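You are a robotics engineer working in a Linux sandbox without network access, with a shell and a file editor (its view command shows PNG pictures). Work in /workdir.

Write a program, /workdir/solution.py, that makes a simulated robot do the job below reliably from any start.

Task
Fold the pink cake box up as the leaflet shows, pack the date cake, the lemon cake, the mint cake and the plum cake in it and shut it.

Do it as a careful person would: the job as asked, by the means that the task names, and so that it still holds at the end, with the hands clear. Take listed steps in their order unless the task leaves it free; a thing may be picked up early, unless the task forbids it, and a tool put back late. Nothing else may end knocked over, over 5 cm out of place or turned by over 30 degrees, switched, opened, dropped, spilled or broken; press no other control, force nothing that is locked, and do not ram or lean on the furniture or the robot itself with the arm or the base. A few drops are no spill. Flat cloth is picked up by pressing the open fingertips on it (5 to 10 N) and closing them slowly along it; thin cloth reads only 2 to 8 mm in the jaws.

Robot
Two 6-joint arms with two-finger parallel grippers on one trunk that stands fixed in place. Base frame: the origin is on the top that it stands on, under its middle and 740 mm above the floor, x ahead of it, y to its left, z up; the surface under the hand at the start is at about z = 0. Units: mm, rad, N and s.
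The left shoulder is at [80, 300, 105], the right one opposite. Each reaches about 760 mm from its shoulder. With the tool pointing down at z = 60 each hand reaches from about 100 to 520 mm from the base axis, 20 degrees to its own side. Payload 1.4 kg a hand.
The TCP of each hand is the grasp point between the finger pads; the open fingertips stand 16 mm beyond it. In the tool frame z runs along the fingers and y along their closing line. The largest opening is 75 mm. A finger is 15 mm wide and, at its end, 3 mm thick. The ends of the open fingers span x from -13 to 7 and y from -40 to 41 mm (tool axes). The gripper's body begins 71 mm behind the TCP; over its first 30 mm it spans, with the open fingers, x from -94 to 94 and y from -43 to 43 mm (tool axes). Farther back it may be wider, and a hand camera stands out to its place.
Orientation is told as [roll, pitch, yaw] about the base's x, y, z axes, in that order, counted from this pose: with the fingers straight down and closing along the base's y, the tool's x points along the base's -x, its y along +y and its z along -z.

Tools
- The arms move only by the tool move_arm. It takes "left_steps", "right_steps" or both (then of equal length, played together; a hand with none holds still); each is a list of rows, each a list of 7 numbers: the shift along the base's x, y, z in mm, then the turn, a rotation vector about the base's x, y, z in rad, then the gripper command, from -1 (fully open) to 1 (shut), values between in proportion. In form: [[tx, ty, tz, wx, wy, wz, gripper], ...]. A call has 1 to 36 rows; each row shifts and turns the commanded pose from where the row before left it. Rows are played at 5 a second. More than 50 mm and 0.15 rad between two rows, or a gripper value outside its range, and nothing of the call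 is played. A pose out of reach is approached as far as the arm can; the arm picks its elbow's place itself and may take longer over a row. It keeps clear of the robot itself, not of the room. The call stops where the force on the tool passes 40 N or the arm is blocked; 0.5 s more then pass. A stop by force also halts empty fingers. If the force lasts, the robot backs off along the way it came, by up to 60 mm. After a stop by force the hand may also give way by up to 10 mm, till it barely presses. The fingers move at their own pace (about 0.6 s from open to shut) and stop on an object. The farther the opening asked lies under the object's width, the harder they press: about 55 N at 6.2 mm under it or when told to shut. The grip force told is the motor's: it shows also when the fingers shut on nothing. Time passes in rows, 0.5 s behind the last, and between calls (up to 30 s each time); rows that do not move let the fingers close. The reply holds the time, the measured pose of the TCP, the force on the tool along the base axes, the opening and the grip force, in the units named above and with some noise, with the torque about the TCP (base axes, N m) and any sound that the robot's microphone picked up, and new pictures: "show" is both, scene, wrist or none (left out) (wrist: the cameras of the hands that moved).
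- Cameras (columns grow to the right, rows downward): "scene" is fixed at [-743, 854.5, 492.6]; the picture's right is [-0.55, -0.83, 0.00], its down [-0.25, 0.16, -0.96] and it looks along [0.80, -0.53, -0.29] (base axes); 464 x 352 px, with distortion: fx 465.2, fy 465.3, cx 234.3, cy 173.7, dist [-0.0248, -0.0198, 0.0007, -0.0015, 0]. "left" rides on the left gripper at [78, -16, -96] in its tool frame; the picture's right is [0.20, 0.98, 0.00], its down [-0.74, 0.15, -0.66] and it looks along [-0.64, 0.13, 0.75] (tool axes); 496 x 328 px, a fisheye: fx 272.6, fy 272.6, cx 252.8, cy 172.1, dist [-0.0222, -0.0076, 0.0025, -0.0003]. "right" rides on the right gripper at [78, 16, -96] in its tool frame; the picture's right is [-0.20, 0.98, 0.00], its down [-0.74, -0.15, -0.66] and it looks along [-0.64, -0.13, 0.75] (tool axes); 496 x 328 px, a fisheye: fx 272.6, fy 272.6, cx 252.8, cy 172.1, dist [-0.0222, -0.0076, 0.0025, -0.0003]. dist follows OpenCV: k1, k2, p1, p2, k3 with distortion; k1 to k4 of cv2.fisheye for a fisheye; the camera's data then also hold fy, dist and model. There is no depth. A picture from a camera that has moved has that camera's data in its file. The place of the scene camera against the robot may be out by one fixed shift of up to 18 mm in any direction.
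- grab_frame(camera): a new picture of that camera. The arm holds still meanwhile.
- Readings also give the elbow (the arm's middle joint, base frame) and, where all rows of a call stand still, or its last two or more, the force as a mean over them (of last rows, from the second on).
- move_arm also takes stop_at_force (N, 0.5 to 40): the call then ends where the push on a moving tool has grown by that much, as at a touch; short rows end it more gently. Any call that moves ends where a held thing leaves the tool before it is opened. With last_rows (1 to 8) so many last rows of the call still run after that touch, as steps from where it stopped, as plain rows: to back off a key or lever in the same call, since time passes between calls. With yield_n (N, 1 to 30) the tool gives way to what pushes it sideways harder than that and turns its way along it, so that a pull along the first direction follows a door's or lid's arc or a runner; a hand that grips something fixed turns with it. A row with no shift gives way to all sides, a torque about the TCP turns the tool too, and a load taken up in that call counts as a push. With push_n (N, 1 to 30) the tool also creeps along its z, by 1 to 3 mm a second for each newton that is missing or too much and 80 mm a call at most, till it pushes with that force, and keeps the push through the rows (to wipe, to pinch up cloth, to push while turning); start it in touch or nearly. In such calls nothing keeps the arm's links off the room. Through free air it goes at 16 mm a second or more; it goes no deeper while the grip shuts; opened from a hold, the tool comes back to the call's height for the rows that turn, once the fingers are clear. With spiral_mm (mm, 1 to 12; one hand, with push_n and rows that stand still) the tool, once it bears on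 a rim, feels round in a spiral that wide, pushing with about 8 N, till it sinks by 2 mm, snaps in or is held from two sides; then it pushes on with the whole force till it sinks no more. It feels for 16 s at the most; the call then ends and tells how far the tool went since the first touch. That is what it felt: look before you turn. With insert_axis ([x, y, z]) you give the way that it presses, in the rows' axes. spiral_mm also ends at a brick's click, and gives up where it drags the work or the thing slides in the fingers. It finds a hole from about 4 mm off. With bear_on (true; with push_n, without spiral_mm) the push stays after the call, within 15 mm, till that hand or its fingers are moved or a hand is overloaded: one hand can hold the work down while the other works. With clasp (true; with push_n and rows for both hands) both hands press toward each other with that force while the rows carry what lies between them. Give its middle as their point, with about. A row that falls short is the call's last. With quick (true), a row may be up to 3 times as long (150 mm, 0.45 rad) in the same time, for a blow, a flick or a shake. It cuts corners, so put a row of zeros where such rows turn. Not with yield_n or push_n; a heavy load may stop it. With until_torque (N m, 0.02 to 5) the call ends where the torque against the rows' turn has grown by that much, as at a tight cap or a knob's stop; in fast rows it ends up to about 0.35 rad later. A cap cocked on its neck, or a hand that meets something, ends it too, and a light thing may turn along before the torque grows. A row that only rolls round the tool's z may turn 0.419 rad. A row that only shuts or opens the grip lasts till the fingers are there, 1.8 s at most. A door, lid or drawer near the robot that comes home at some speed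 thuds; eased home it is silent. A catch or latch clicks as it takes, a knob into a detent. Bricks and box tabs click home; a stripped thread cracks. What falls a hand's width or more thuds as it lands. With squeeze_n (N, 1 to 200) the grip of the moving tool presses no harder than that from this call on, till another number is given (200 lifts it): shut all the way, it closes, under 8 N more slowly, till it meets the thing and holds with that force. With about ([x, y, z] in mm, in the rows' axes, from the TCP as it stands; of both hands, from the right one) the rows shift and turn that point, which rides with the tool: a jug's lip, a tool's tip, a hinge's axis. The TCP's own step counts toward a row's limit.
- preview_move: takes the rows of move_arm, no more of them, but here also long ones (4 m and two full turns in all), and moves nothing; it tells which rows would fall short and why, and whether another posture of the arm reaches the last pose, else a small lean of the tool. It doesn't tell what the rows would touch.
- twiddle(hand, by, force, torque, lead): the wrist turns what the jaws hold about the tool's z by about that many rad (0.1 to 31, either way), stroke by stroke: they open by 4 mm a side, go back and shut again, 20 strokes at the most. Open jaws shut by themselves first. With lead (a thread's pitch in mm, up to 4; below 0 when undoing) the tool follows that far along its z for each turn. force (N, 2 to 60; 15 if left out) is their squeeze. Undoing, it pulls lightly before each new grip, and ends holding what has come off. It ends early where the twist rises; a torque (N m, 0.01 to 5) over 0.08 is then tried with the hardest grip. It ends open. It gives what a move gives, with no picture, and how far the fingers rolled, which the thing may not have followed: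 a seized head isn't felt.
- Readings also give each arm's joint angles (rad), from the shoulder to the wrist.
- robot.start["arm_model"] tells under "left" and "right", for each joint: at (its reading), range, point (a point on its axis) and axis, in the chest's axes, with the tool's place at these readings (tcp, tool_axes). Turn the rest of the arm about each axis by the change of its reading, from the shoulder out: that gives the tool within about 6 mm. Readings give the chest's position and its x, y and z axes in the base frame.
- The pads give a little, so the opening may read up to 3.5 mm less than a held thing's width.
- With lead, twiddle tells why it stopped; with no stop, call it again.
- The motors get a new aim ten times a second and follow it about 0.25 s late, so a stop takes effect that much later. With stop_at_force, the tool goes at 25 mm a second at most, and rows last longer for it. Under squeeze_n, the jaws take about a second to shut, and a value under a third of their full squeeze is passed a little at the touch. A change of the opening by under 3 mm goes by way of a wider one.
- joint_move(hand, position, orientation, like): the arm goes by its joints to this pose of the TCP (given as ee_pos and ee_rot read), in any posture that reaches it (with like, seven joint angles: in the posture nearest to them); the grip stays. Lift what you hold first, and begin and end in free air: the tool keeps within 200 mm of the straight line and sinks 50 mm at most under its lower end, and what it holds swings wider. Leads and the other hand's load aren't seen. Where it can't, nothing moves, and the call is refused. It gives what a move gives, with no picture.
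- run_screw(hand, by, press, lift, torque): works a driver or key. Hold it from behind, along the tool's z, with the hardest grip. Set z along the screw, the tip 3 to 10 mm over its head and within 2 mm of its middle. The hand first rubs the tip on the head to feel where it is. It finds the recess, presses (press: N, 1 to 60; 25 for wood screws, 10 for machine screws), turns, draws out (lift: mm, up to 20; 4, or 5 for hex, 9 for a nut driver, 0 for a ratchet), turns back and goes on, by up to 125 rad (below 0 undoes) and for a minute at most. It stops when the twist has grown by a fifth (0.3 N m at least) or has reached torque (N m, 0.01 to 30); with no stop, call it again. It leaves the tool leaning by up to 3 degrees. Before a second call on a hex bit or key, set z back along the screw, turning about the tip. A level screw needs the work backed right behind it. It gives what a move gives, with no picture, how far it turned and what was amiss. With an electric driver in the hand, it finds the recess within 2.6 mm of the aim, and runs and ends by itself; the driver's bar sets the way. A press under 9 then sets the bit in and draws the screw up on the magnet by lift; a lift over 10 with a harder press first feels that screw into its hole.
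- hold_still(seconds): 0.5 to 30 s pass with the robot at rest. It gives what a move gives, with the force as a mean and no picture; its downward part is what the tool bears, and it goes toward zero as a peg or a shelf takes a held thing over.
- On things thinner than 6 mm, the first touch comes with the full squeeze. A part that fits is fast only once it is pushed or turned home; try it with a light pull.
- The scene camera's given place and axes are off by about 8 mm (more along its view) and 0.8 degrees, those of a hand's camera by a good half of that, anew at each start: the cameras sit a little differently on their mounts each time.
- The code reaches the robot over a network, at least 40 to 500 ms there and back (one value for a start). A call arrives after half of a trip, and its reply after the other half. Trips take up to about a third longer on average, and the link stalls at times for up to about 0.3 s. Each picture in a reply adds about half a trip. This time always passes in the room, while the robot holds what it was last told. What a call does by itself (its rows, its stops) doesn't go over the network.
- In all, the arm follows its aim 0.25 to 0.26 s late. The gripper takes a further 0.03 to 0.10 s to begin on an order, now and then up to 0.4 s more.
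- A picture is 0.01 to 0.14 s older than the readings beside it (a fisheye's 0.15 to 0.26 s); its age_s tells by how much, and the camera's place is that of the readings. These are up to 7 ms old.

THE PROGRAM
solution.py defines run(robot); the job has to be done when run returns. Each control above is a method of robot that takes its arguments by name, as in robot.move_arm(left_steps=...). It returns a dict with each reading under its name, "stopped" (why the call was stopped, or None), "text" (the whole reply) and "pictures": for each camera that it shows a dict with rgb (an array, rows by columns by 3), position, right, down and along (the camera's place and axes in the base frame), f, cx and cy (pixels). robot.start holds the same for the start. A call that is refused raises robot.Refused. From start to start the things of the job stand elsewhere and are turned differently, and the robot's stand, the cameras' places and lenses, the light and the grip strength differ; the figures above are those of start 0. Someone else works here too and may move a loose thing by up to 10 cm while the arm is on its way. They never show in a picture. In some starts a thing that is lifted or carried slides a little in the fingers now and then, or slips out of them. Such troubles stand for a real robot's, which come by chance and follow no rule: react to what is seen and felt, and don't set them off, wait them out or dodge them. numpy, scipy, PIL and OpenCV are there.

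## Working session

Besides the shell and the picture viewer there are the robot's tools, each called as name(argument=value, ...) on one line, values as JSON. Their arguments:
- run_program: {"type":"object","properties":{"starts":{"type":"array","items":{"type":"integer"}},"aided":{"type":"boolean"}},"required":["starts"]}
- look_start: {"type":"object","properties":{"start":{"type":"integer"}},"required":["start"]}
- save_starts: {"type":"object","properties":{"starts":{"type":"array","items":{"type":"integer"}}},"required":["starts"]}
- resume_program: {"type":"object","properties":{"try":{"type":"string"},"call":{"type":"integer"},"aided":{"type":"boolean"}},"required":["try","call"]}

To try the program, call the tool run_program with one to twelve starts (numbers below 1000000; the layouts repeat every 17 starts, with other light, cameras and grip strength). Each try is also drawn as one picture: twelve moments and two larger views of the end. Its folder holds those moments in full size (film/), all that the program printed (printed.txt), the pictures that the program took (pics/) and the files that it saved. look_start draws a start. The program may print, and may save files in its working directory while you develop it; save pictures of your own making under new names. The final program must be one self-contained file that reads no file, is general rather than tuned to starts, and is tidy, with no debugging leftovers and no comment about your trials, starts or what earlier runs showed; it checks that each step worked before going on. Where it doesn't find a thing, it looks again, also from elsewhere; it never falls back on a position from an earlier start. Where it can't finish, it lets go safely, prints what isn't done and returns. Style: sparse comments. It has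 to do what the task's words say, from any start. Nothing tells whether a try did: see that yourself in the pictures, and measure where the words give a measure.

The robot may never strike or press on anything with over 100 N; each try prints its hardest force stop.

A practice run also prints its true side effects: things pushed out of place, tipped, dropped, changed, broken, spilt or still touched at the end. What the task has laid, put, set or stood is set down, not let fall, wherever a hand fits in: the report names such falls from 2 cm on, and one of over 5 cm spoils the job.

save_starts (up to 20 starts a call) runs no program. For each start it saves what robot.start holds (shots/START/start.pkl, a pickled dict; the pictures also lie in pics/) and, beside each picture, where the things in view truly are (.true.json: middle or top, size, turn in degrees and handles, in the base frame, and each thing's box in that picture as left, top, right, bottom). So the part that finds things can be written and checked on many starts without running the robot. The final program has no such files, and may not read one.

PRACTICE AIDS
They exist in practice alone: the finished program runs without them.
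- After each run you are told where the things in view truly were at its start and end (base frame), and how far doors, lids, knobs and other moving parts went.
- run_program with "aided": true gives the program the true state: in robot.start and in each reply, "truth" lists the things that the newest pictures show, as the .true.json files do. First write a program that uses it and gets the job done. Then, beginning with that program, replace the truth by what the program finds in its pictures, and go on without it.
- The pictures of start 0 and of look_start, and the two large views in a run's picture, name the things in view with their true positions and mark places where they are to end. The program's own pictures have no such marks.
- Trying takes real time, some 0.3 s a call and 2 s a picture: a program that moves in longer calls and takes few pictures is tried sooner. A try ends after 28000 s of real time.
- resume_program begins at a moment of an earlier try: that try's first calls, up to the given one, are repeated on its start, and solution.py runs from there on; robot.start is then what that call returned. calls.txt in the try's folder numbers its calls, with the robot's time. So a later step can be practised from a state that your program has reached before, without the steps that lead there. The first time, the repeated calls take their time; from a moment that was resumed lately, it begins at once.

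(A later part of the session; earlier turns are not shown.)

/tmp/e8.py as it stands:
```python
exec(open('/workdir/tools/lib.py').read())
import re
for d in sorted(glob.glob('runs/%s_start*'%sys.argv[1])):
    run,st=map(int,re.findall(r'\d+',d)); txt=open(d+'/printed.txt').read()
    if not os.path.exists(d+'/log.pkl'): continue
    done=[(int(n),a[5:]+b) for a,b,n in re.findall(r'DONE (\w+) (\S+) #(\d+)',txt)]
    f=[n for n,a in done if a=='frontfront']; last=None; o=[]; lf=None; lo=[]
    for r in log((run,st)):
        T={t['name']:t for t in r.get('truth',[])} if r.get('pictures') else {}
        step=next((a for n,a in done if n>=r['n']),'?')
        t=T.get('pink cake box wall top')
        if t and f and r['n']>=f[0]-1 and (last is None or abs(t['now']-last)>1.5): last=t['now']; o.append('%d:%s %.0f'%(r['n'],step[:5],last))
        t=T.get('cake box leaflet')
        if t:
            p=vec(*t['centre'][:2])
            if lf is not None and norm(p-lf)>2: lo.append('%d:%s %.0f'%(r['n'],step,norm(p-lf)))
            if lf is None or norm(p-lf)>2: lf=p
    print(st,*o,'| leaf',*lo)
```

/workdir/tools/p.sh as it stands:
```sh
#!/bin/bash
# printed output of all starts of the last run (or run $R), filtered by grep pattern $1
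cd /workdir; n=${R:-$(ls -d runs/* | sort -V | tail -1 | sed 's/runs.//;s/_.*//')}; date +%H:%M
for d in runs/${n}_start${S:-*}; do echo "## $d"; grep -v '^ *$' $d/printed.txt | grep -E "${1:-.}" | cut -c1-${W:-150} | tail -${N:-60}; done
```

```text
truly, at the start (base frame, mm): pink cake box middle [318.0, 141.0, 2.0], turned 95.0 degrees; date cake middle [647.0, 58.0, 20.0], turned 87.0 degrees; pink cake box inside top [316.0, 141.0, 3.0], turned 95.0 degrees; lemon cake middle [659.0, 147.0, 20.0], turned 83.0 degrees; mint cake middle [569.0, 159.0, 20.0], turned 87.0 degrees; plum cake middle [558.0, 69.0, 20.0], turned 75.0 degrees; pink cake box right front ear middle [421.0, 255.0, 2.0], turned to -0.0 degrees (shut 90.0, open 0.0); pink cake box right side middle [309.0, 246.0, 2.0], turned to 0.0 degrees (shut 90.0, open 0.0); pink cake box front wall middle [428.0, 150.0, 2.0], turned to -0.0 degrees (shut 90.0, open 0.0); pink cake box wall top middle [456.0, 152.0, 2.0], turned to -0.0 degrees (shut 90.0, open 0.0); cake box leaflet middle [535.0, -162.0, 133.0], turned 174.0 degrees; pink cake box inner wall middle [483.0, 154.0, 2.0], turned to 0.0 degrees (shut 90.0, open 0.0); pink cake box right back ear middle [200.0, 237.0, 2.0], turned to 0.0 degrees (shut 90.0, open 0.0); pink cake box back wall middle [208.0, 132.0, 2.0], turned to -0.0 degrees (shut 90.0, open 0.0); pink cake box left front ear middle [439.0, 45.0, 2.0], turned to -0.0 degrees (shut 90.0, open 0.0); pink cake box left side middle [327.0, 36.0, 2.0], turned to 0.0 degrees (shut 90.0, open 0.0)
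truly, at the end (base frame, mm): pink cake box inside top [358.0, 119.0, 3.0], turned 125.0 degrees; pink cake box back wall middle [288.0, 70.0, 26.0], turned to 87.3 degrees (shut 90.0, open 0.0); pink cake box wall top middle [429.0, 167.0, 50.0], turned to 86.2 degrees (shut 90.0, open 0.0); pink cake box right side middle [314.0, 187.0, 26.0], turned to 89.5 degrees (shut 90.0, open 0.0); pink cake box right lid wing middle [314.0, 180.0, 31.0], turned to 93.4 degrees (shut 90.0, open 0.0); pink cake box front wall middle [431.0, 169.0, 26.0], turned to 89.4 degrees (shut 90.0, open 0.0); pink cake box lid flap middle [422.0, 162.0, 30.0], turned to 87.1 degrees (shut 90.0, open 0.0); pink cake box inner wall middle [426.0, 165.0, 26.0], turned to 93.0 degrees (shut 90.0, open 0.0); pink cake box lid middle [354.0, 115.0, 50.0], turned to 92.5 degrees (shut 90.0, open 0.0); pink cake box left lid wing middle [400.0, 54.0, 31.0], turned to 88.9 degrees (shut 90.0, open 0.0); pink cake box left side middle [406.0, 52.0, 26.0], turned to 89.5 degrees (shut 90.0, open 0.0); cake board middle [608.0, 108.0, 5.0], turned 83.0 degrees; cake box leaflet middle [535.0, -162.0, 133.0], turned 174.0 degrees
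truly, parts that move: pink cake box right front ear turns from 90 (shut) to 0 (open) degrees: -0 at the start, -3.2 to 124.5 on the way, 89.6 at the end; pink cake box right side turns from 90 (shut) to 0 (open) degrees: 0 at the start, 0 to 136.1 on the way, 89.5 at the end; pink cake box front wall turns from 90 (shut) to 0 (open) degrees: -0 at the start, -4.9 to 91.3 on the way, 89.4 at the end; pink cake box wall top turns from 90 (shut) to 0 (open) degrees: -0 at the start, -0 to 98.2 on the way, 86.2 at the end; pink cake box inner wall turns from 90 (shut) to 0 (open) degrees: 0 at the start, -0.9 to 106.3 on the way, 93 at the end; pink cake box right back ear turns from 90 (shut) to 0 (open) degrees: 0 at the start, -3.2 to 162.6 on the way, 89.4 at the end; pink cake box back wall turns from 90 (shut) to 0 (open) degrees: -0 at the start, -3.2 to 90.5 on the way, 87.3 at the end; pink cake box left front ear turns from 90 (shut) to 0 (open) degrees: -0 at the start, -0.5 to 124.7 on the way, 89.6 at the end

start 180: the program ran to its end; ended at 1409 s after 515 calls; force stops 0; side effects: none; picture: runs/131_start180/film.png
truly, at the start (base frame, mm): pink cake box middle [259.0, 211.0, 2.0], turned 121.0 degrees; date cake middle [610.0, 227.0, 20.0], turned -121.0 degrees; pink cake box inside top [258.0, 210.0, 3.0], turned 121.0 degrees; lemon cake middle [558.0, 154.0, 20.0], turned -125.0 degrees; mint cake middle [632.0, 102.0, 20.0], turned -121.0 degrees; plum cake middle [684.0, 175.0, 20.0], turned -133.0 degrees; pink cake box inner wall middle [401.0, 295.0, 2.0], turned to 0.0 degrees (shut 90.0, open 0.0); pink cake box wall top middle [378.0, 282.0, 2.0], turned to -0.0 degrees (shut 90.0, open 0.0); pink cake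 box front wall middle [355.0, 268.0, 2.0], turned to -0.0 degrees (shut 90.0, open 0.0); cake box leaflet middle [446.0, -161.0, 133.0], turned 176.0 degrees; pink cake box right front ear middle [302.0, 359.0, 2.0], turned to -0.0 degrees (shut 90.0, open 0.0); pink cake box left front ear middle [410.0, 178.0, 2.0], turned to -0.0 degrees (shut 90.0, open 0.0); pink cake box right side middle [205.0, 302.0, 2.0], turned to 0.0 degrees (shut 90.0, open 0.0); pink cake box left side middle [313.0, 120.0, 2.0], turned to 0.0 degrees (shut 90.0, open 0.0); cake board middle [621.0, 165.0, 5.0], turned -125.0 degrees; pink cake box back wall middle [164.0, 155.0, 2.0], turned to -0.0 degrees (shut 90.0, open 0.0)
truly, at the end (base frame, mm): pink cake box wall top middle [394.0, 330.0, 50.0], turned to 89.4 degrees (shut 90.0, open 0.0); pink cake box front wall middle [396.0, 333.0, 26.0], turned to 89.4 degrees (shut 90.0, open 0.0); pink cake box lid flap middle [389.0, 324.0, 23.0], turned to 85.2 degrees (shut 90.0, open 0.0); pink cake box right side middle [278.0, 314.0, 26.0], turned to 89.6 degrees (shut 90.0, open 0.0); pink cake box right lid wing middle [281.0, 306.0, 28.0], turned to 97.3 degrees (shut 90.0, open 0.0); pink cake box lid middle [339.0, 259.0, 46.0], turned to 94.5 degrees (shut 90.0, open 0.0); pink cake box back wall middle [290.0, 194.0, 26.0], turned to 87.7 degrees (shut 90.0, open 0.0); pink cake box left lid wing middle [401.0, 215.0, 28.0], turned to 93.9 degrees (shut 90.0, open 0.0); pink cake box left side middle [408.0, 214.0, 26.0], turned to 89.6 degrees (shut 90.0, open 0.0); cake box leaflet middle [448.0, -163.0, 133.0], turned 176.0 degrees; cake board middle [621.0, 165.0, 5.0], turned -125.0 degrees
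truly, parts that move: pink cake box inner wall turns from 90 (shut) to 0 (open) degrees: 0 at the start, -0.9 to 106.4 on the way, 89.7 at the end; pink cake box wall top turns from 90 (shut) to 0 (open) degrees: -0 at the start, -0 to 98.1 on the way, 89.4 at the end; pink cake box front wall turns from 90 (shut) to 0 (open) degrees: -0 at the start, -0.1 to 90.5 on the way, 89.4 at the end; pink cake box right front ear turns from 90 (shut) to 0 (open) degrees: -0 at the start, -5.1 to 125.4 on the way, 89.6 at the end; pink cake box left front ear turns from 90 (shut) to 0 (open) degrees: -0 at the start, -0.9 to 124.2 on the way, 89.6 at the end; pink cake box right side turns from 90 (shut) to 0 (open) degrees: 0 at the start, 0 to 137 on the way, 89.6 at the end; pink cake box left side turns from 90 (shut) to 0 (open) degrees: 0 at the start, 0 to 134.6 on the way, 89.6 at the end; pink cake box back wall turns from 90 (shut) to 0 (open) degrees: -0 at the start, -3.4 to 90.5 on the way, 87.7 at the end

start 182: the program ran to its end; ended at 1186 s after 427 calls; force stops 0; side effects: none; picture: runs/131_start182/film.png
truly, at the start (base frame, mm): pink cake box middle [307.0, 170.0, 2.0], turned 53.0 degrees; date cake middle [594.0, 312.0, 20.0], turned -103.0 degrees; pink cake box inside top [305.0, 171.0, 3.0], turned 53.0 degrees; lemon cake middle [567.0, 226.0, 20.0], turned -107.0 degrees; mint cake middle [653.0, 199.0, 20.0], turned -103.0 degrees; plum cake middle [680.0, 285.0, 20.0], turned -115.0 degrees; pink cake box right side middle [371.0, 254.0, 2.0], turned to 0.0 degrees (shut 90.0, open 0.0); pink cake box right back ear middle [283.0, 321.0, 2.0], turned to 0.0 degrees (shut 90.0, open 0.0); pink cake box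 right front ear middle [460.0, 186.0, 2.0], turned to -0.0 degrees (shut 90.0, open 0.0); cake box leaflet middle [559.0, -163.0, 133.0], turned 174.0 degrees; pink cake box back wall middle [219.0, 237.0, 2.0], turned to -0.0 degrees (shut 90.0, open 0.0); pink cake box front wall middle [395.0, 103.0, 2.0], turned to -0.0 degrees (shut 90.0, open 0.0); pink cake box wall top middle [417.0, 87.0, 2.0], turned to -0.0 degrees (shut 90.0, open 0.0); pink cake box right lid wing middle [190.0, 379.0, 2.0], turned to 0.0 degrees (shut 90.0, open 0.0); pink cake box inner wall middle [438.0, 70.0, 2.0], turned to 0.0 degrees (shut 90.0, open 0.0); cake board middle [623.0, 256.0, 5.0], turned -107.0 degrees
truly, at the end (base frame, mm): pink cake box middle [375.0, 160.0, 2.0], turned 129.0 degrees; pink cake box inside top [374.0, 159.0, 3.0], turned 129.0 degrees; pink cake box wall top middle [440.0, 213.0, 50.0], turned to 90.2 degrees (shut 90.0, open 0.0); pink cake box right side middle [324.0, 224.0, 26.0], turned to 89.6 degrees (shut 90.0, open 0.0); pink cake box right lid wing middle [324.0, 217.0, 29.0], turned to 92.8 degrees (shut 90.0, open 0.0); pink cake box back wall middle [307.0, 105.0, 26.0], turned to 87.5 degrees (shut 90.0, open 0.0); pink cake box front wall middle [443.0, 215.0, 26.0], turned to 89.4 degrees (shut 90.0, open 0.0); pink cake box inner wall middle [437.0, 210.0, 26.0], turned to 89.0 degrees (shut 90.0, open 0.0); pink cake box lid flap middle [434.0, 207.0, 26.0], turned to 85.7 degrees (shut 90.0, open 0.0); pink cake box lid middle [370.0, 156.0, 47.0], turned to 94.0 degrees (shut 90.0, open 0.0); pink cake box left side middle [426.0, 97.0, 26.0], turned to 89.6 degrees (shut 90.0, open 0.0); cake board middle [623.0, 256.0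, 5.0], turned -107.0 degrees; cake box leaflet middle [559.0, -163.0, 133.0], turned 174.0 degrees
truly, parts that move: pink cake box right side turns from 90 (shut) to 0 (open) degrees: 0 at the start, 0 to 135 on the way, 89.6 at the end; pink cake box right back ear turns from 90 (shut) to 0 (open) degrees: 0 at the start, -1.4 to 162.1 on the way, 90 at the end; pink cake box right front ear turns from 90 (shut) to 0 (open) degrees: -0 at the start, -1.4 to 124.4 on the way, 89.6 at the end; pink cake box back wall turns from 90 (shut) to 0 (open) degrees: -0 at the start, -3 to 90.6 on the way, 87.5 at the end; pink cake box front wall turns from 90 (shut) to 0 (open) degrees: -0 at the start, -4 to 90.6 on the way, 89.4 at the end; pink cake box wall top turns from 90 (shut) to 0 (open) degrees: -0 at the start, -0 to 98.3 on the way, 90.2 at the end; pink cake box right lid wing turns from 90 (shut) to 0 (open) degrees: 0 at the start, 0 to 158.3 on the way, 92.8 at the end; pink cake box inner wall turns from 90 (shut) to 0 (open) degrees: 0 at the start, 0 to 103.7 on the way, 89 at the end

start 183: the program ran to its end; ended at 834 s after 318 calls; force stops 0; side effects: cake box lid is still touched; picture: runs/131_start183/film.png
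truly, at the start (base frame, mm): pink cake box middle [282.0, -128.0, 2.0], turned 26.0 degrees; date cake middle [620.0, -426.0, 20.0], turned -172.0 degrees; pink cake box inside top [281.0, -127.0, 3.0], turned 26.0 degrees; lemon cake middle [530.0, -432.0, 20.0], turned -176.0 degrees; mint cake middle [537.0, -522.0, 20.0], turned -172.0 degrees; plum cake middle [626.0, -516.0, 20.0], turned 176.0 degrees; pink cake box inner wall middle [355.0, -276.0, 2.0], turned to 0.0 degrees (shut 90.0, open 0.0); pink cake box wall top middle [343.0, -252.0, 2.0], turned to -0.0 degrees (shut 90.0, open 0.0); pink cake box front wall middle [331.0, -227.0, 2.0], turned to -0.0 degrees (shut 90.0, open 0.0); pink cake box right front ear middle [427.0, -182.0, 2.0], turned to -0.0 degrees (shut 90.0, open 0.0); pink cake box left front ear middle [238.0, -276.0, 2.0], turned to -0.0 degrees (shut 90.0, open 0.0); pink cake box right side middle [377.0, -81.0, 2.0], turned to 0.0 degrees (shut 90.0, open 0.0); pink cake box right lid wing middle [270.0, 111.0, 2.0], turned to 0.0 degrees (shut 90.0, open 0.0); pink cake box left side middle [187.0, -175.0, 2.0], turned to 0.0 degrees (shut 90.0, open 0.0); cake board middle [578.0, -474.0, 5.0], turned -176.0 degrees; pink cake box right back ear middle [327.0, 18.0, 2.0], turned to 0.0 degrees (shut 90.0, open 0.0)
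truly, at the end (base frame, mm): pink cake box middle [308.0, -126.0, 2.0], turned 28.0 degrees; date cake middle [620.0, -426.0, 20.0], turned -172.0 degrees; lemon cake middle [530.0, -432.0, 20.0], turned -176.0 degrees; mint cake middle [537.0, -522.0, 20.0], turned -172.0 degrees; plum cake middle [626.0, -516.0, 20.0], turned 176.0 degrees; pink cake box lid middle [205.0, 64.0, 1.0], turned to 0.0 degrees (shut 90.0, open 0.0); pink cake box lid flap middle [157.0, 153.0, 2.0], turned to 0.3 degrees (shut 90.0, open 0.0); pink cake box left lid wing middle [119.0, 21.0, 2.0], turned to 0.7 degrees (shut 90.0, open 0.0); pink cake box right lid wing middle [287.0, 112.0, 2.0], turned to 0.1 degrees (shut 90.0, open 0.0); pink cake box back wall middle [255.0, -29.0, 2.0], turned to -0.1 degrees (shut 90.0, open 0.0); pink cake box left back ear middle [221.0, -81.0, 26.0], turned to 94.8 degrees (shut 90.0, open 0.0); pink cake box right back ear middle [317.0, -29.0, 26.0], turned to 94.9 degrees (shut 90.0, open 0.0); pink cake box left side middle [236.0, -165.0, 26.0], turned to 89.3 degrees (shut 90.0, open 0.0); pink cake box right side middle [379.0, -87.0, 26.0], turned to 89.3 degrees (shut 90.0, open 0.0); pink cake box inner wall middle [345.0, -196.0, 26.0], turned to 87.6 degrees (shut 90.0, open 0.0); pink cake box wall top middle [347.0, -200.0, 49.0], turned to 91.6 degrees (shut 90.0, open 0.0)
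truly, parts that move: pink cake box inner wall turns from 90 (shut) to 0 (open) degrees: 0 at the start, 0 to 106.3 on the way, 87.6 at the end; pink cake box wall top turns from 90 (shut) to 0 (open) degrees: -0 at the start, -0.6 to 98.4 on the way, 91.6 at the end; pink cake box front wall turns from 90 (shut) to 0 (open) degrees: -0 at the start, -9.1 to 90.6 on the way, 89.4 at the end; pink cake box right front ear turns from 90 (shut) to 0 (open) degrees: -0 at the start, -0.7 to 124.2 on the way, 89.6 at the end; pink cake box left front ear turns from 90 (shut) to 0 (open) degrees: -0 at the start, -5.5 to 125 on the way, 89.6 at the end; pink cake box right side turns from 90 (shut) to 0 (open) degrees: 0 at the start, 0 to 134.5 on the way, 89.3 at the end; pink cake box right lid wing turns from 90 (shut) to 0 (open) degrees: 0 at the start, 0 to 1.2 on the way, 0.1 at the end; pink cake box left side turns from 90 (shut) to 0 (open) degrees: 0 at the start, 0 to 137.2 on the way, 89.3 at the end

start 185: the program ran to its end; ended at 1492 s after 535 calls; force stops 2, the hardest at 40 N; side effects: none; picture: runs/131_start185/film.png
truly, at the start (base frame, mm): pink cake box middle [299.0, 209.0, 2.0], turned 99.0 degrees; date cake middle [778.0, 272.0, 20.0], turned -173.0 degrees; pink cake box inside top [298.0, 209.0, 3.0], turned 99.0 degrees; lemon cake middle [688.0, 267.0, 20.0], turned -177.0 degrees; mint cake middle [692.0, 177.0, 20.0], turned -173.0 degrees; plum cake middle [782.0, 182.0, 20.0], turned 175.0 degrees; pink cake box right front ear middle [394.0, 331.0, 2.0], turned to -0.0 degrees (shut 90.0, open 0.0); pink cake box front wall middle [409.0, 226.0, 2.0], turned to -0.0 degrees (shut 90.0, open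 0.0); pink cake box wall top middle [436.0, 231.0, 2.0], turned to -0.0 degrees (shut 90.0, open 0.0); pink cake box inner wall middle [462.0, 235.0, 2.0], turned to 0.0 degrees (shut 90.0, open 0.0); pink cake box right side middle [283.0, 313.0, 2.0], turned to 0.0 degrees (shut 90.0, open 0.0); pink cake box left front ear middle [427.0, 122.0, 2.0], turned to -0.0 degrees (shut 90.0, open 0.0); pink cake box left side middle [316.0, 105.0, 2.0], turned to 0.0 degrees (shut 90.0, open 0.0); pink cake box right back ear middle [174.0, 296.0, 2.0], turned to 0.0 degrees (shut 90.0, open 0.0); pink cake box back wall middle [190.0, 191.0, 2.0], turned to -0.0 degrees (shut 90.0, open 0.0); pink cake box left back ear middle [207.0, 87.0, 2.0], turned to 0.0 degrees (shut 90.0, open 0.0)
truly, at the end (base frame, mm): pink cake box middle [385.0, 61.0, 2.0], turned 124.0 degrees; pink cake box inside top [383.0, 60.0, 3.0], turned 124.0 degrees; pink cake box back wall middle [312.0, 11.0, 26.0], turned to 87.5 degrees (shut 90.0, open 0.0); pink cake box right lid wing middle [337.0, 122.0, 27.0], turned to 89.0 degrees (shut 90.0, open 0.0); pink cake box lid middle [379.0, 57.0, 46.0], turned to 94.8 degrees (shut 90.0, open 0.0); pink cake box right side middle [339.0, 128.0, 26.0], turned to 89.6 degrees (shut 90.0, open 0.0); pink cake box wall top middle [454.0, 108.0, 50.0], turned to 89.3 degrees (shut 90.0, open 0.0); pink cake box front wall middle [456.0, 110.0, 26.0], turned to 89.4 degrees (shut 90.0, open 0.0); pink cake box inner wall middle [450.0, 106.0, 26.0], turned to 89.9 degrees (shut 90.0, open 0.0); pink cake box lid flap middle [447.0, 103.0, 23.0], turned to 84.9 degrees (shut 90.0, open 0.0); pink cake box left lid wing middle [424.0, -4.0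, 28.0], turned to 93.5 degrees (shut 90.0, open 0.0); pink cake box left side middle [431.0, -7.0, 26.0], turned to 89.6 degrees (shut 90.0, open 0.0); cake board middle [723.0, 226.0, 5.0], turned -179.0 degrees
truly, parts that move: pink cake box right front ear turns from 90 (shut) to 0 (open) degrees: -0 at the start, -2.3 to 124.9 on the way, 89.6 at the end; pink cake box front wall turns from 90 (shut) to 0 (open) degrees: -0 at the start, -2.7 to 90.9 on the way, 89.4 at the end; pink cake box wall top turns from 90 (shut) to 0 (open) degrees: -0 at the start, -0.2 to 98 on the way, 89.3 at the end; pink cake box inner wall turns from 90 (shut) to 0 (open) degrees: 0 at the start, 0 to 108.7 on the way, 89.9 at the end; pink cake box right side turns from 90 (shut) to 0 (open) degrees: 0 at the start, 0 to 135.6 on the way, 89.6 at the end; pink cake box left front ear turns from 90 (shut) to 0 (open) degrees: -0 at the start, -0 to 125 on the way, 89.6 at the end; pink cake box left side turns from 90 (shut) to 0 (open) degrees: 0 at the start, 0 to 132.8 on the way, 89.6 at the end; pink cake box right back ear turns from 90 (shut) to 0 (open) degrees: 0 at the start, -2.3 to 162.3 on the way, 89.6 at the end

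start 186: the program ran to its end; ended at 1401 s after 491 calls; force stops 0; side effects: none; picture: runs/131_start186/film.png
truly, at the start (base frame, mm): pink cake box middle [359.0, 147.0, 2.0], turned 102.0 degrees; date cake middle [735.0, 186.0, 20.0], turned -138.0 degrees; pink cake box inside top [357.0, 147.0, 3.0], turned 102.0 degrees; lemon cake middle [664.0, 131.0, 20.0], turned -142.0 degrees; mint cake middle [719.0, 60.0, 20.0], turned -138.0 degrees; plum cake middle [790.0, 115.0, 20.0], turned -150.0 degrees; pink cake box right front ear middle [447.0, 273.0, 2.0], turned to -0.0 degrees (shut 90.0, open 0.0); pink cake box right side middle [337.0, 251.0, 2.0], turned to 0.0 degrees (shut 90.0, open 0.0); pink cake box front wall middle [467.0, 169.0, 2.0], turned to -0.0 degrees (shut 90.0, open 0.0); pink cake box wall top middle [494.0, 175.0, 2.0], turned to -0.0 degrees (shut 90.0, open 0.0); pink cake box inner wall middle [520.0, 180.0, 2.0], turned to 0.0 degrees (shut 90.0, open 0.0); pink cake box right back ear middle [229.0, 228.0, 2.0], turned to 0.0 degrees (shut 90.0, open 0.0); cake box leaflet middle [597.0, -164.0, 133.0], turned 173.0 degrees; pink cake box back wall middle [250.0, 125.0, 2.0], turned to -0.0 degrees (shut 90.0, open 0.0); pink cake box left front ear middle [490.0, 66.0, 2.0], turned to -0.0 degrees (shut 90.0, open 0.0); pink cake box left side middle [380.0, 43.0, 2.0], turned to 0.0 degrees (shut 90.0, open 0.0)
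truly, at the end (base frame, mm): pink cake box inside top [345.0, 89.0, 3.0], turned 121.0 degrees; pink cake box back wall middle [272.0, 46.0, 26.0], turned to 88.8 degrees (shut 90.0, open 0.0); pink cake box lid middle [341.0, 87.0, 46.0], turned to 93.4 degrees (shut 90.0, open 0.0); pink cake box right side middle [305.0, 160.0, 26.0], turned to 89.5 degrees (shut 90.0, open 0.0); pink cake box wall top middle [418.0, 133.0, 50.0], turned to 89.8 degrees (shut 90.0, open 0.0); pink cake box right lid wing middle [305.0, 153.0, 28.0], turned to 96.0 degrees (shut 90.0, open 0.0); pink cake box front wall middle [421.0, 134.0, 26.0], turned to 89.4 degrees (shut 90.0, open 0.0); pink cake box inner wall middle [415.0, 131.0, 26.0], turned to 89.3 degrees (shut 90.0, open 0.0); pink cake box lid flap middle [412.0, 129.0, 24.0], turned to 86.5 degrees (shut 90.0, open 0.0); pink cake box left lid wing middle [383.0, 22.0, 28.0], turned to 89.2 degrees (shut 90.0, open 0.0); pink cake box left side middle [388.0, 20.0, 26.0], turned to 89.5 degrees (shut 90.0, open 0.0); cake board middle [723.0, 103.0, 5.0], turned -136.0 degrees
truly, parts that move: pink cake box right front ear turns from 90 (shut) to 0 (open) degrees: -0 at the start, -0.1 to 124.5 on the way, 89.6 at the end; pink cake box right side turns from 90 (shut) to 0 (open) degrees: 0 at the start, 0 to 134.1 on the way, 89.5 at the end; pink cake box front wall turns from 90 (shut) to 0 (open) degrees: -0 at the start, -5.3 to 90.5 on the way, 89.4 at the end; pink cake box wall top turns from 90 (shut) to 0 (open) degrees: -0 at the start, -0 to 96.6 on the way, 89.8 at the end; pink cake box inner wall turns from 90 (shut) to 0 (open) degrees: 0 at the start, -1 to 106.5 on the way, 89.3 at the end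; pink cake box right back ear turns from 90 (shut) to 0 (open) degrees: 0 at the start, -0.1 to 162.1 on the way, 93.9 at the end; pink cake box back wall turns from 90 (shut) to 0 (open) degrees: -0 at the start, -3.8 to 90.6 on the way, 88.8 at the end; pink cake box left front ear turns from 90 (shut) to 0 (open) degrees: -0 at the start, -1.4 to 124.2 on the way, 89.6 at the end
```

```bash
cd /workdir; W=190 tools/p.sh "TROUBLE|END|DONE shut|Error|Not done"; python3 /tmp/e8.py 131
```

```text
15:04
## runs/131_start170
  TROUBLE #263 no place was found where both hands reach the box ['fold_flap', 'pry', 'begin', 'arrange', 'arrange']
  TROUBLE #362 on the left, the arm would meet the robot's body ['fold_flap', 'pry', 'nudge', 'follow', 'play']
  TROUBLE #372 on the left, the arm would meet the robot's body ['fold_flap', 'pry', 'nudge', 'follow', 'play']
  TROUBLE #388 on the left, the arm would meet the robot's body ['fold_flap', 'pry', 'nudge', 'follow', 'play']
  TROUBLE #457 the box is not seen plainly ['fold_back', 'begin', 'arrive', 'see', 'see']
DONE shut lid #561 t1569 cpu284 {'bear+': 90, 'bear-': 90, 'back': 88, 'wing-': 92, 'lid': 94, 'wing+': 89, 'tuck': 86}
END all done
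## runs/131_start171
  TROUBLE #81 the right arm was stopped in row 5 (left hand): the force on the tool passed its limit at  ['fold_flap', 'pry', 'nudge', 'follow', 'play']
  TROUBLE #93 the right arm was stopped in row 6 (right hand): the arm was blocked (hand on something ou ['fold_flap', 'pry', 'nudge', 'follow', 'play']
DONE shut lid #505 t1515 cpu158 {'back': 88, 'bear+': 91, 'bear-': 90, 'wing-': 103, 'lid': 93, 'tuck': 86, 'wing+': 95}
END all done
## runs/131_start172
  TROUBLE #232 the left arm was stopped in row 8 (left hand): the force on the tool passed its limit at 4 ['fold_front', 'roll_front', 'lock_front', 'insist', 'insist', 'follow', 'play']
  TROUBLE #320 the left arm was stopped in row 9 (left hand): the force on the tool passed its limit at 4 ['fold_front', 'lock_front', 'insist', 'insist', 'follow', 'play']
DONE shut lid #577 t1698 cpu189 {'bear+': 90, 'back': 88, 'bear-': 89, 'wing-': 93, 'lid': 95, 'wing+': 102, 'tuck': 85}
END all done
## runs/131_start174
  TROUBLE #295 on the left, the arm would meet the robot's body ['fold_flap', 'pry', 'begin', 'hold', 'follow', 'play']
  TROUBLE #303 on the left, the arm would meet the robot's body ['fold_flap', 'pry', 'begin', 'hold', 'follow', 'play']
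  TROUBLE #311 on the left, the arm would meet the robot's body ['fold_flap', 'pry', 'begin', 'hold', 'follow', 'play']
  TROUBLE #319 on the left, the arm would meet the robot's body ['fold_flap', 'pry', 'begin', 'hold', 'follow', 'play']
  TROUBLE #335 on the left, the arm would meet the robot's body ['fold_flap', 'pry', 'begin', 'hold', 'follow', 'play']
  TROUBLE #385 on the right, the arm would meet the other arm ['fold_flap', 'pry', 'nudge', 'follow', 'play']
DONE shut lid #518 t1403 cpu174 {'back': 88, 'bear+': 90, 'bear-': 90, 'wing-': 88, 'lid': 94, 'wing+': 93, 'tuck': 86}
END all done
## runs/131_start176
  TROUBLE #189 the left arm was stopped in row 8 (left hand): the force on the tool passed its limit at 4 ['fold_front', 'roll_front', 'lock_front', 'insist', 'insist', 'follow', 'play']
  TROUBLE #209 the box is not seen plainly ['fold_front', 'roll_front', 'begin', 'arrive', 'see', 'see']
  TROUBLE #256 on the left, the arm would meet the robot's body ['fold_flap', 'sweep', 'settle', 'follow', 'play']
  TROUBLE #288 on the left, the arm would meet the robot's body ['fold_flap', 'pry', 'begin', 'hold', 'follow', 'play']
  TROUBLE #299 on the left, the arm would meet the robot's body ['fold_flap', 'pry', 'begin', 'hold', 'follow', 'play']
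  TROUBLE #306 on the left, the arm would meet the robot's body ['fold_flap', 'pry', 'begin', 'hold', 'follow', 'play']
DONE shut lid #521 t1404 cpu223 {'bear+': 89, 'top': 80, 'inner': 99, 'back': 88, 'wing+': 96, 'lid': 94, 'bear-': 89, 'wing-': 95, 'tuck': 85}
END all done
## runs/131_start177
DONE shut lid #426 t1344 cpu146 {'bear+': 89, 'back': 88, 'bear-': 89, 'wing-': 97, 'lid': 93, 'wing+': 95, 'tuck': 86}
END all done
## runs/131_start179
  TROUBLE #49 the left arm was stopped in row 13 (left hand): the force on the tool passed its limit at  ['fold_flap', 'sweep', 'begin', 'arrange', 'arrange', 'follow', 'play']
DONE shut lid #440 t1217 cpu134 {'bear+': 89, 'back': 87, 'bear-': 90, 'wing-': 89, 'lid': 92, 'wing+': 93, 'tuck': 87}
END all done
## runs/131_start180
  TROUBLE #369 the right arm was stopped in row 6 (right hand): the arm was blocked (hand on something ou ['fold_flap', 'pry', 'nudge', 'follow', 'play']
DONE shut lid #515 t1408 cpu146 {'back': 88, 'bear-': 90, 'wing-': 94, 'lid': 94, 'wing+': 97, 'bear+': 93, 'tuck': 85}
END all done
## runs/131_start182
  TROUBLE #360 the date cake was missed ['pack', 'carry', 'carry']
DONE shut lid #427 t1185 cpu117 {'bear+': 90, 'back': 88, 'wing+': 93, 'lid': 94, 'bear-': 90, 'wing-': 92, 'tuck': 86}
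END all done
## runs/131_start183
END st recent call last):
    if s.L.reply['time'] > s.limit or s.rounds > 6: raise RuntimeError('dev limit')
RuntimeError: dev limit
## runs/131_start185
  TROUBLE #190 the left arm was stopped in row 8 (left hand): the force on the tool passed its limit at 4 ['fold_front', 'roll_front', 'lock_front', 'insist', 'insist', 'follow', 'play']
  TROUBLE #270 the left arm was stopped in row 10 (left hand): the force on the tool passed its limit at  ['fold_front', 'lock_front', 'insist', 'insist', 'follow', 'play']
DONE shut lid #535 t1491 cpu194 {'bear+': 90, 'back': 88, 'bear-': 90, 'wing-': 94, 'lid': 95, 'wing+': 89, 'tuck': 86}
END all done
## runs/131_start186
  TROUBLE #379 the cake board is not to be seen ['pack', 'bring_nearer', 'find_board', 'find_board']
DONE shut lid #491 t1400 cpu180 {'bear+': 94, 'back': 89, 'wing+': 96, 'bear-': 90, 'wing-': 89, 'lid': 93, 'tuck': 86}
END all done
170 255:front 90 442:backb 86 | leaf 464:backback 5
171 275:front 91 416:backb 89 | leaf
172 329:front 91 | leaf
174 242:front 91 | leaf
176 214:front 80 | leaf
177 213:front 90 | leaf
179 200:front 87 | leaf
180 263:front 90 | leaf 326:flapwing- 3
182 198:front 91 | leaf
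183 192:front 92 | leaf
185 275:front 90 | leaf
186 207:front 91 | leaf
```

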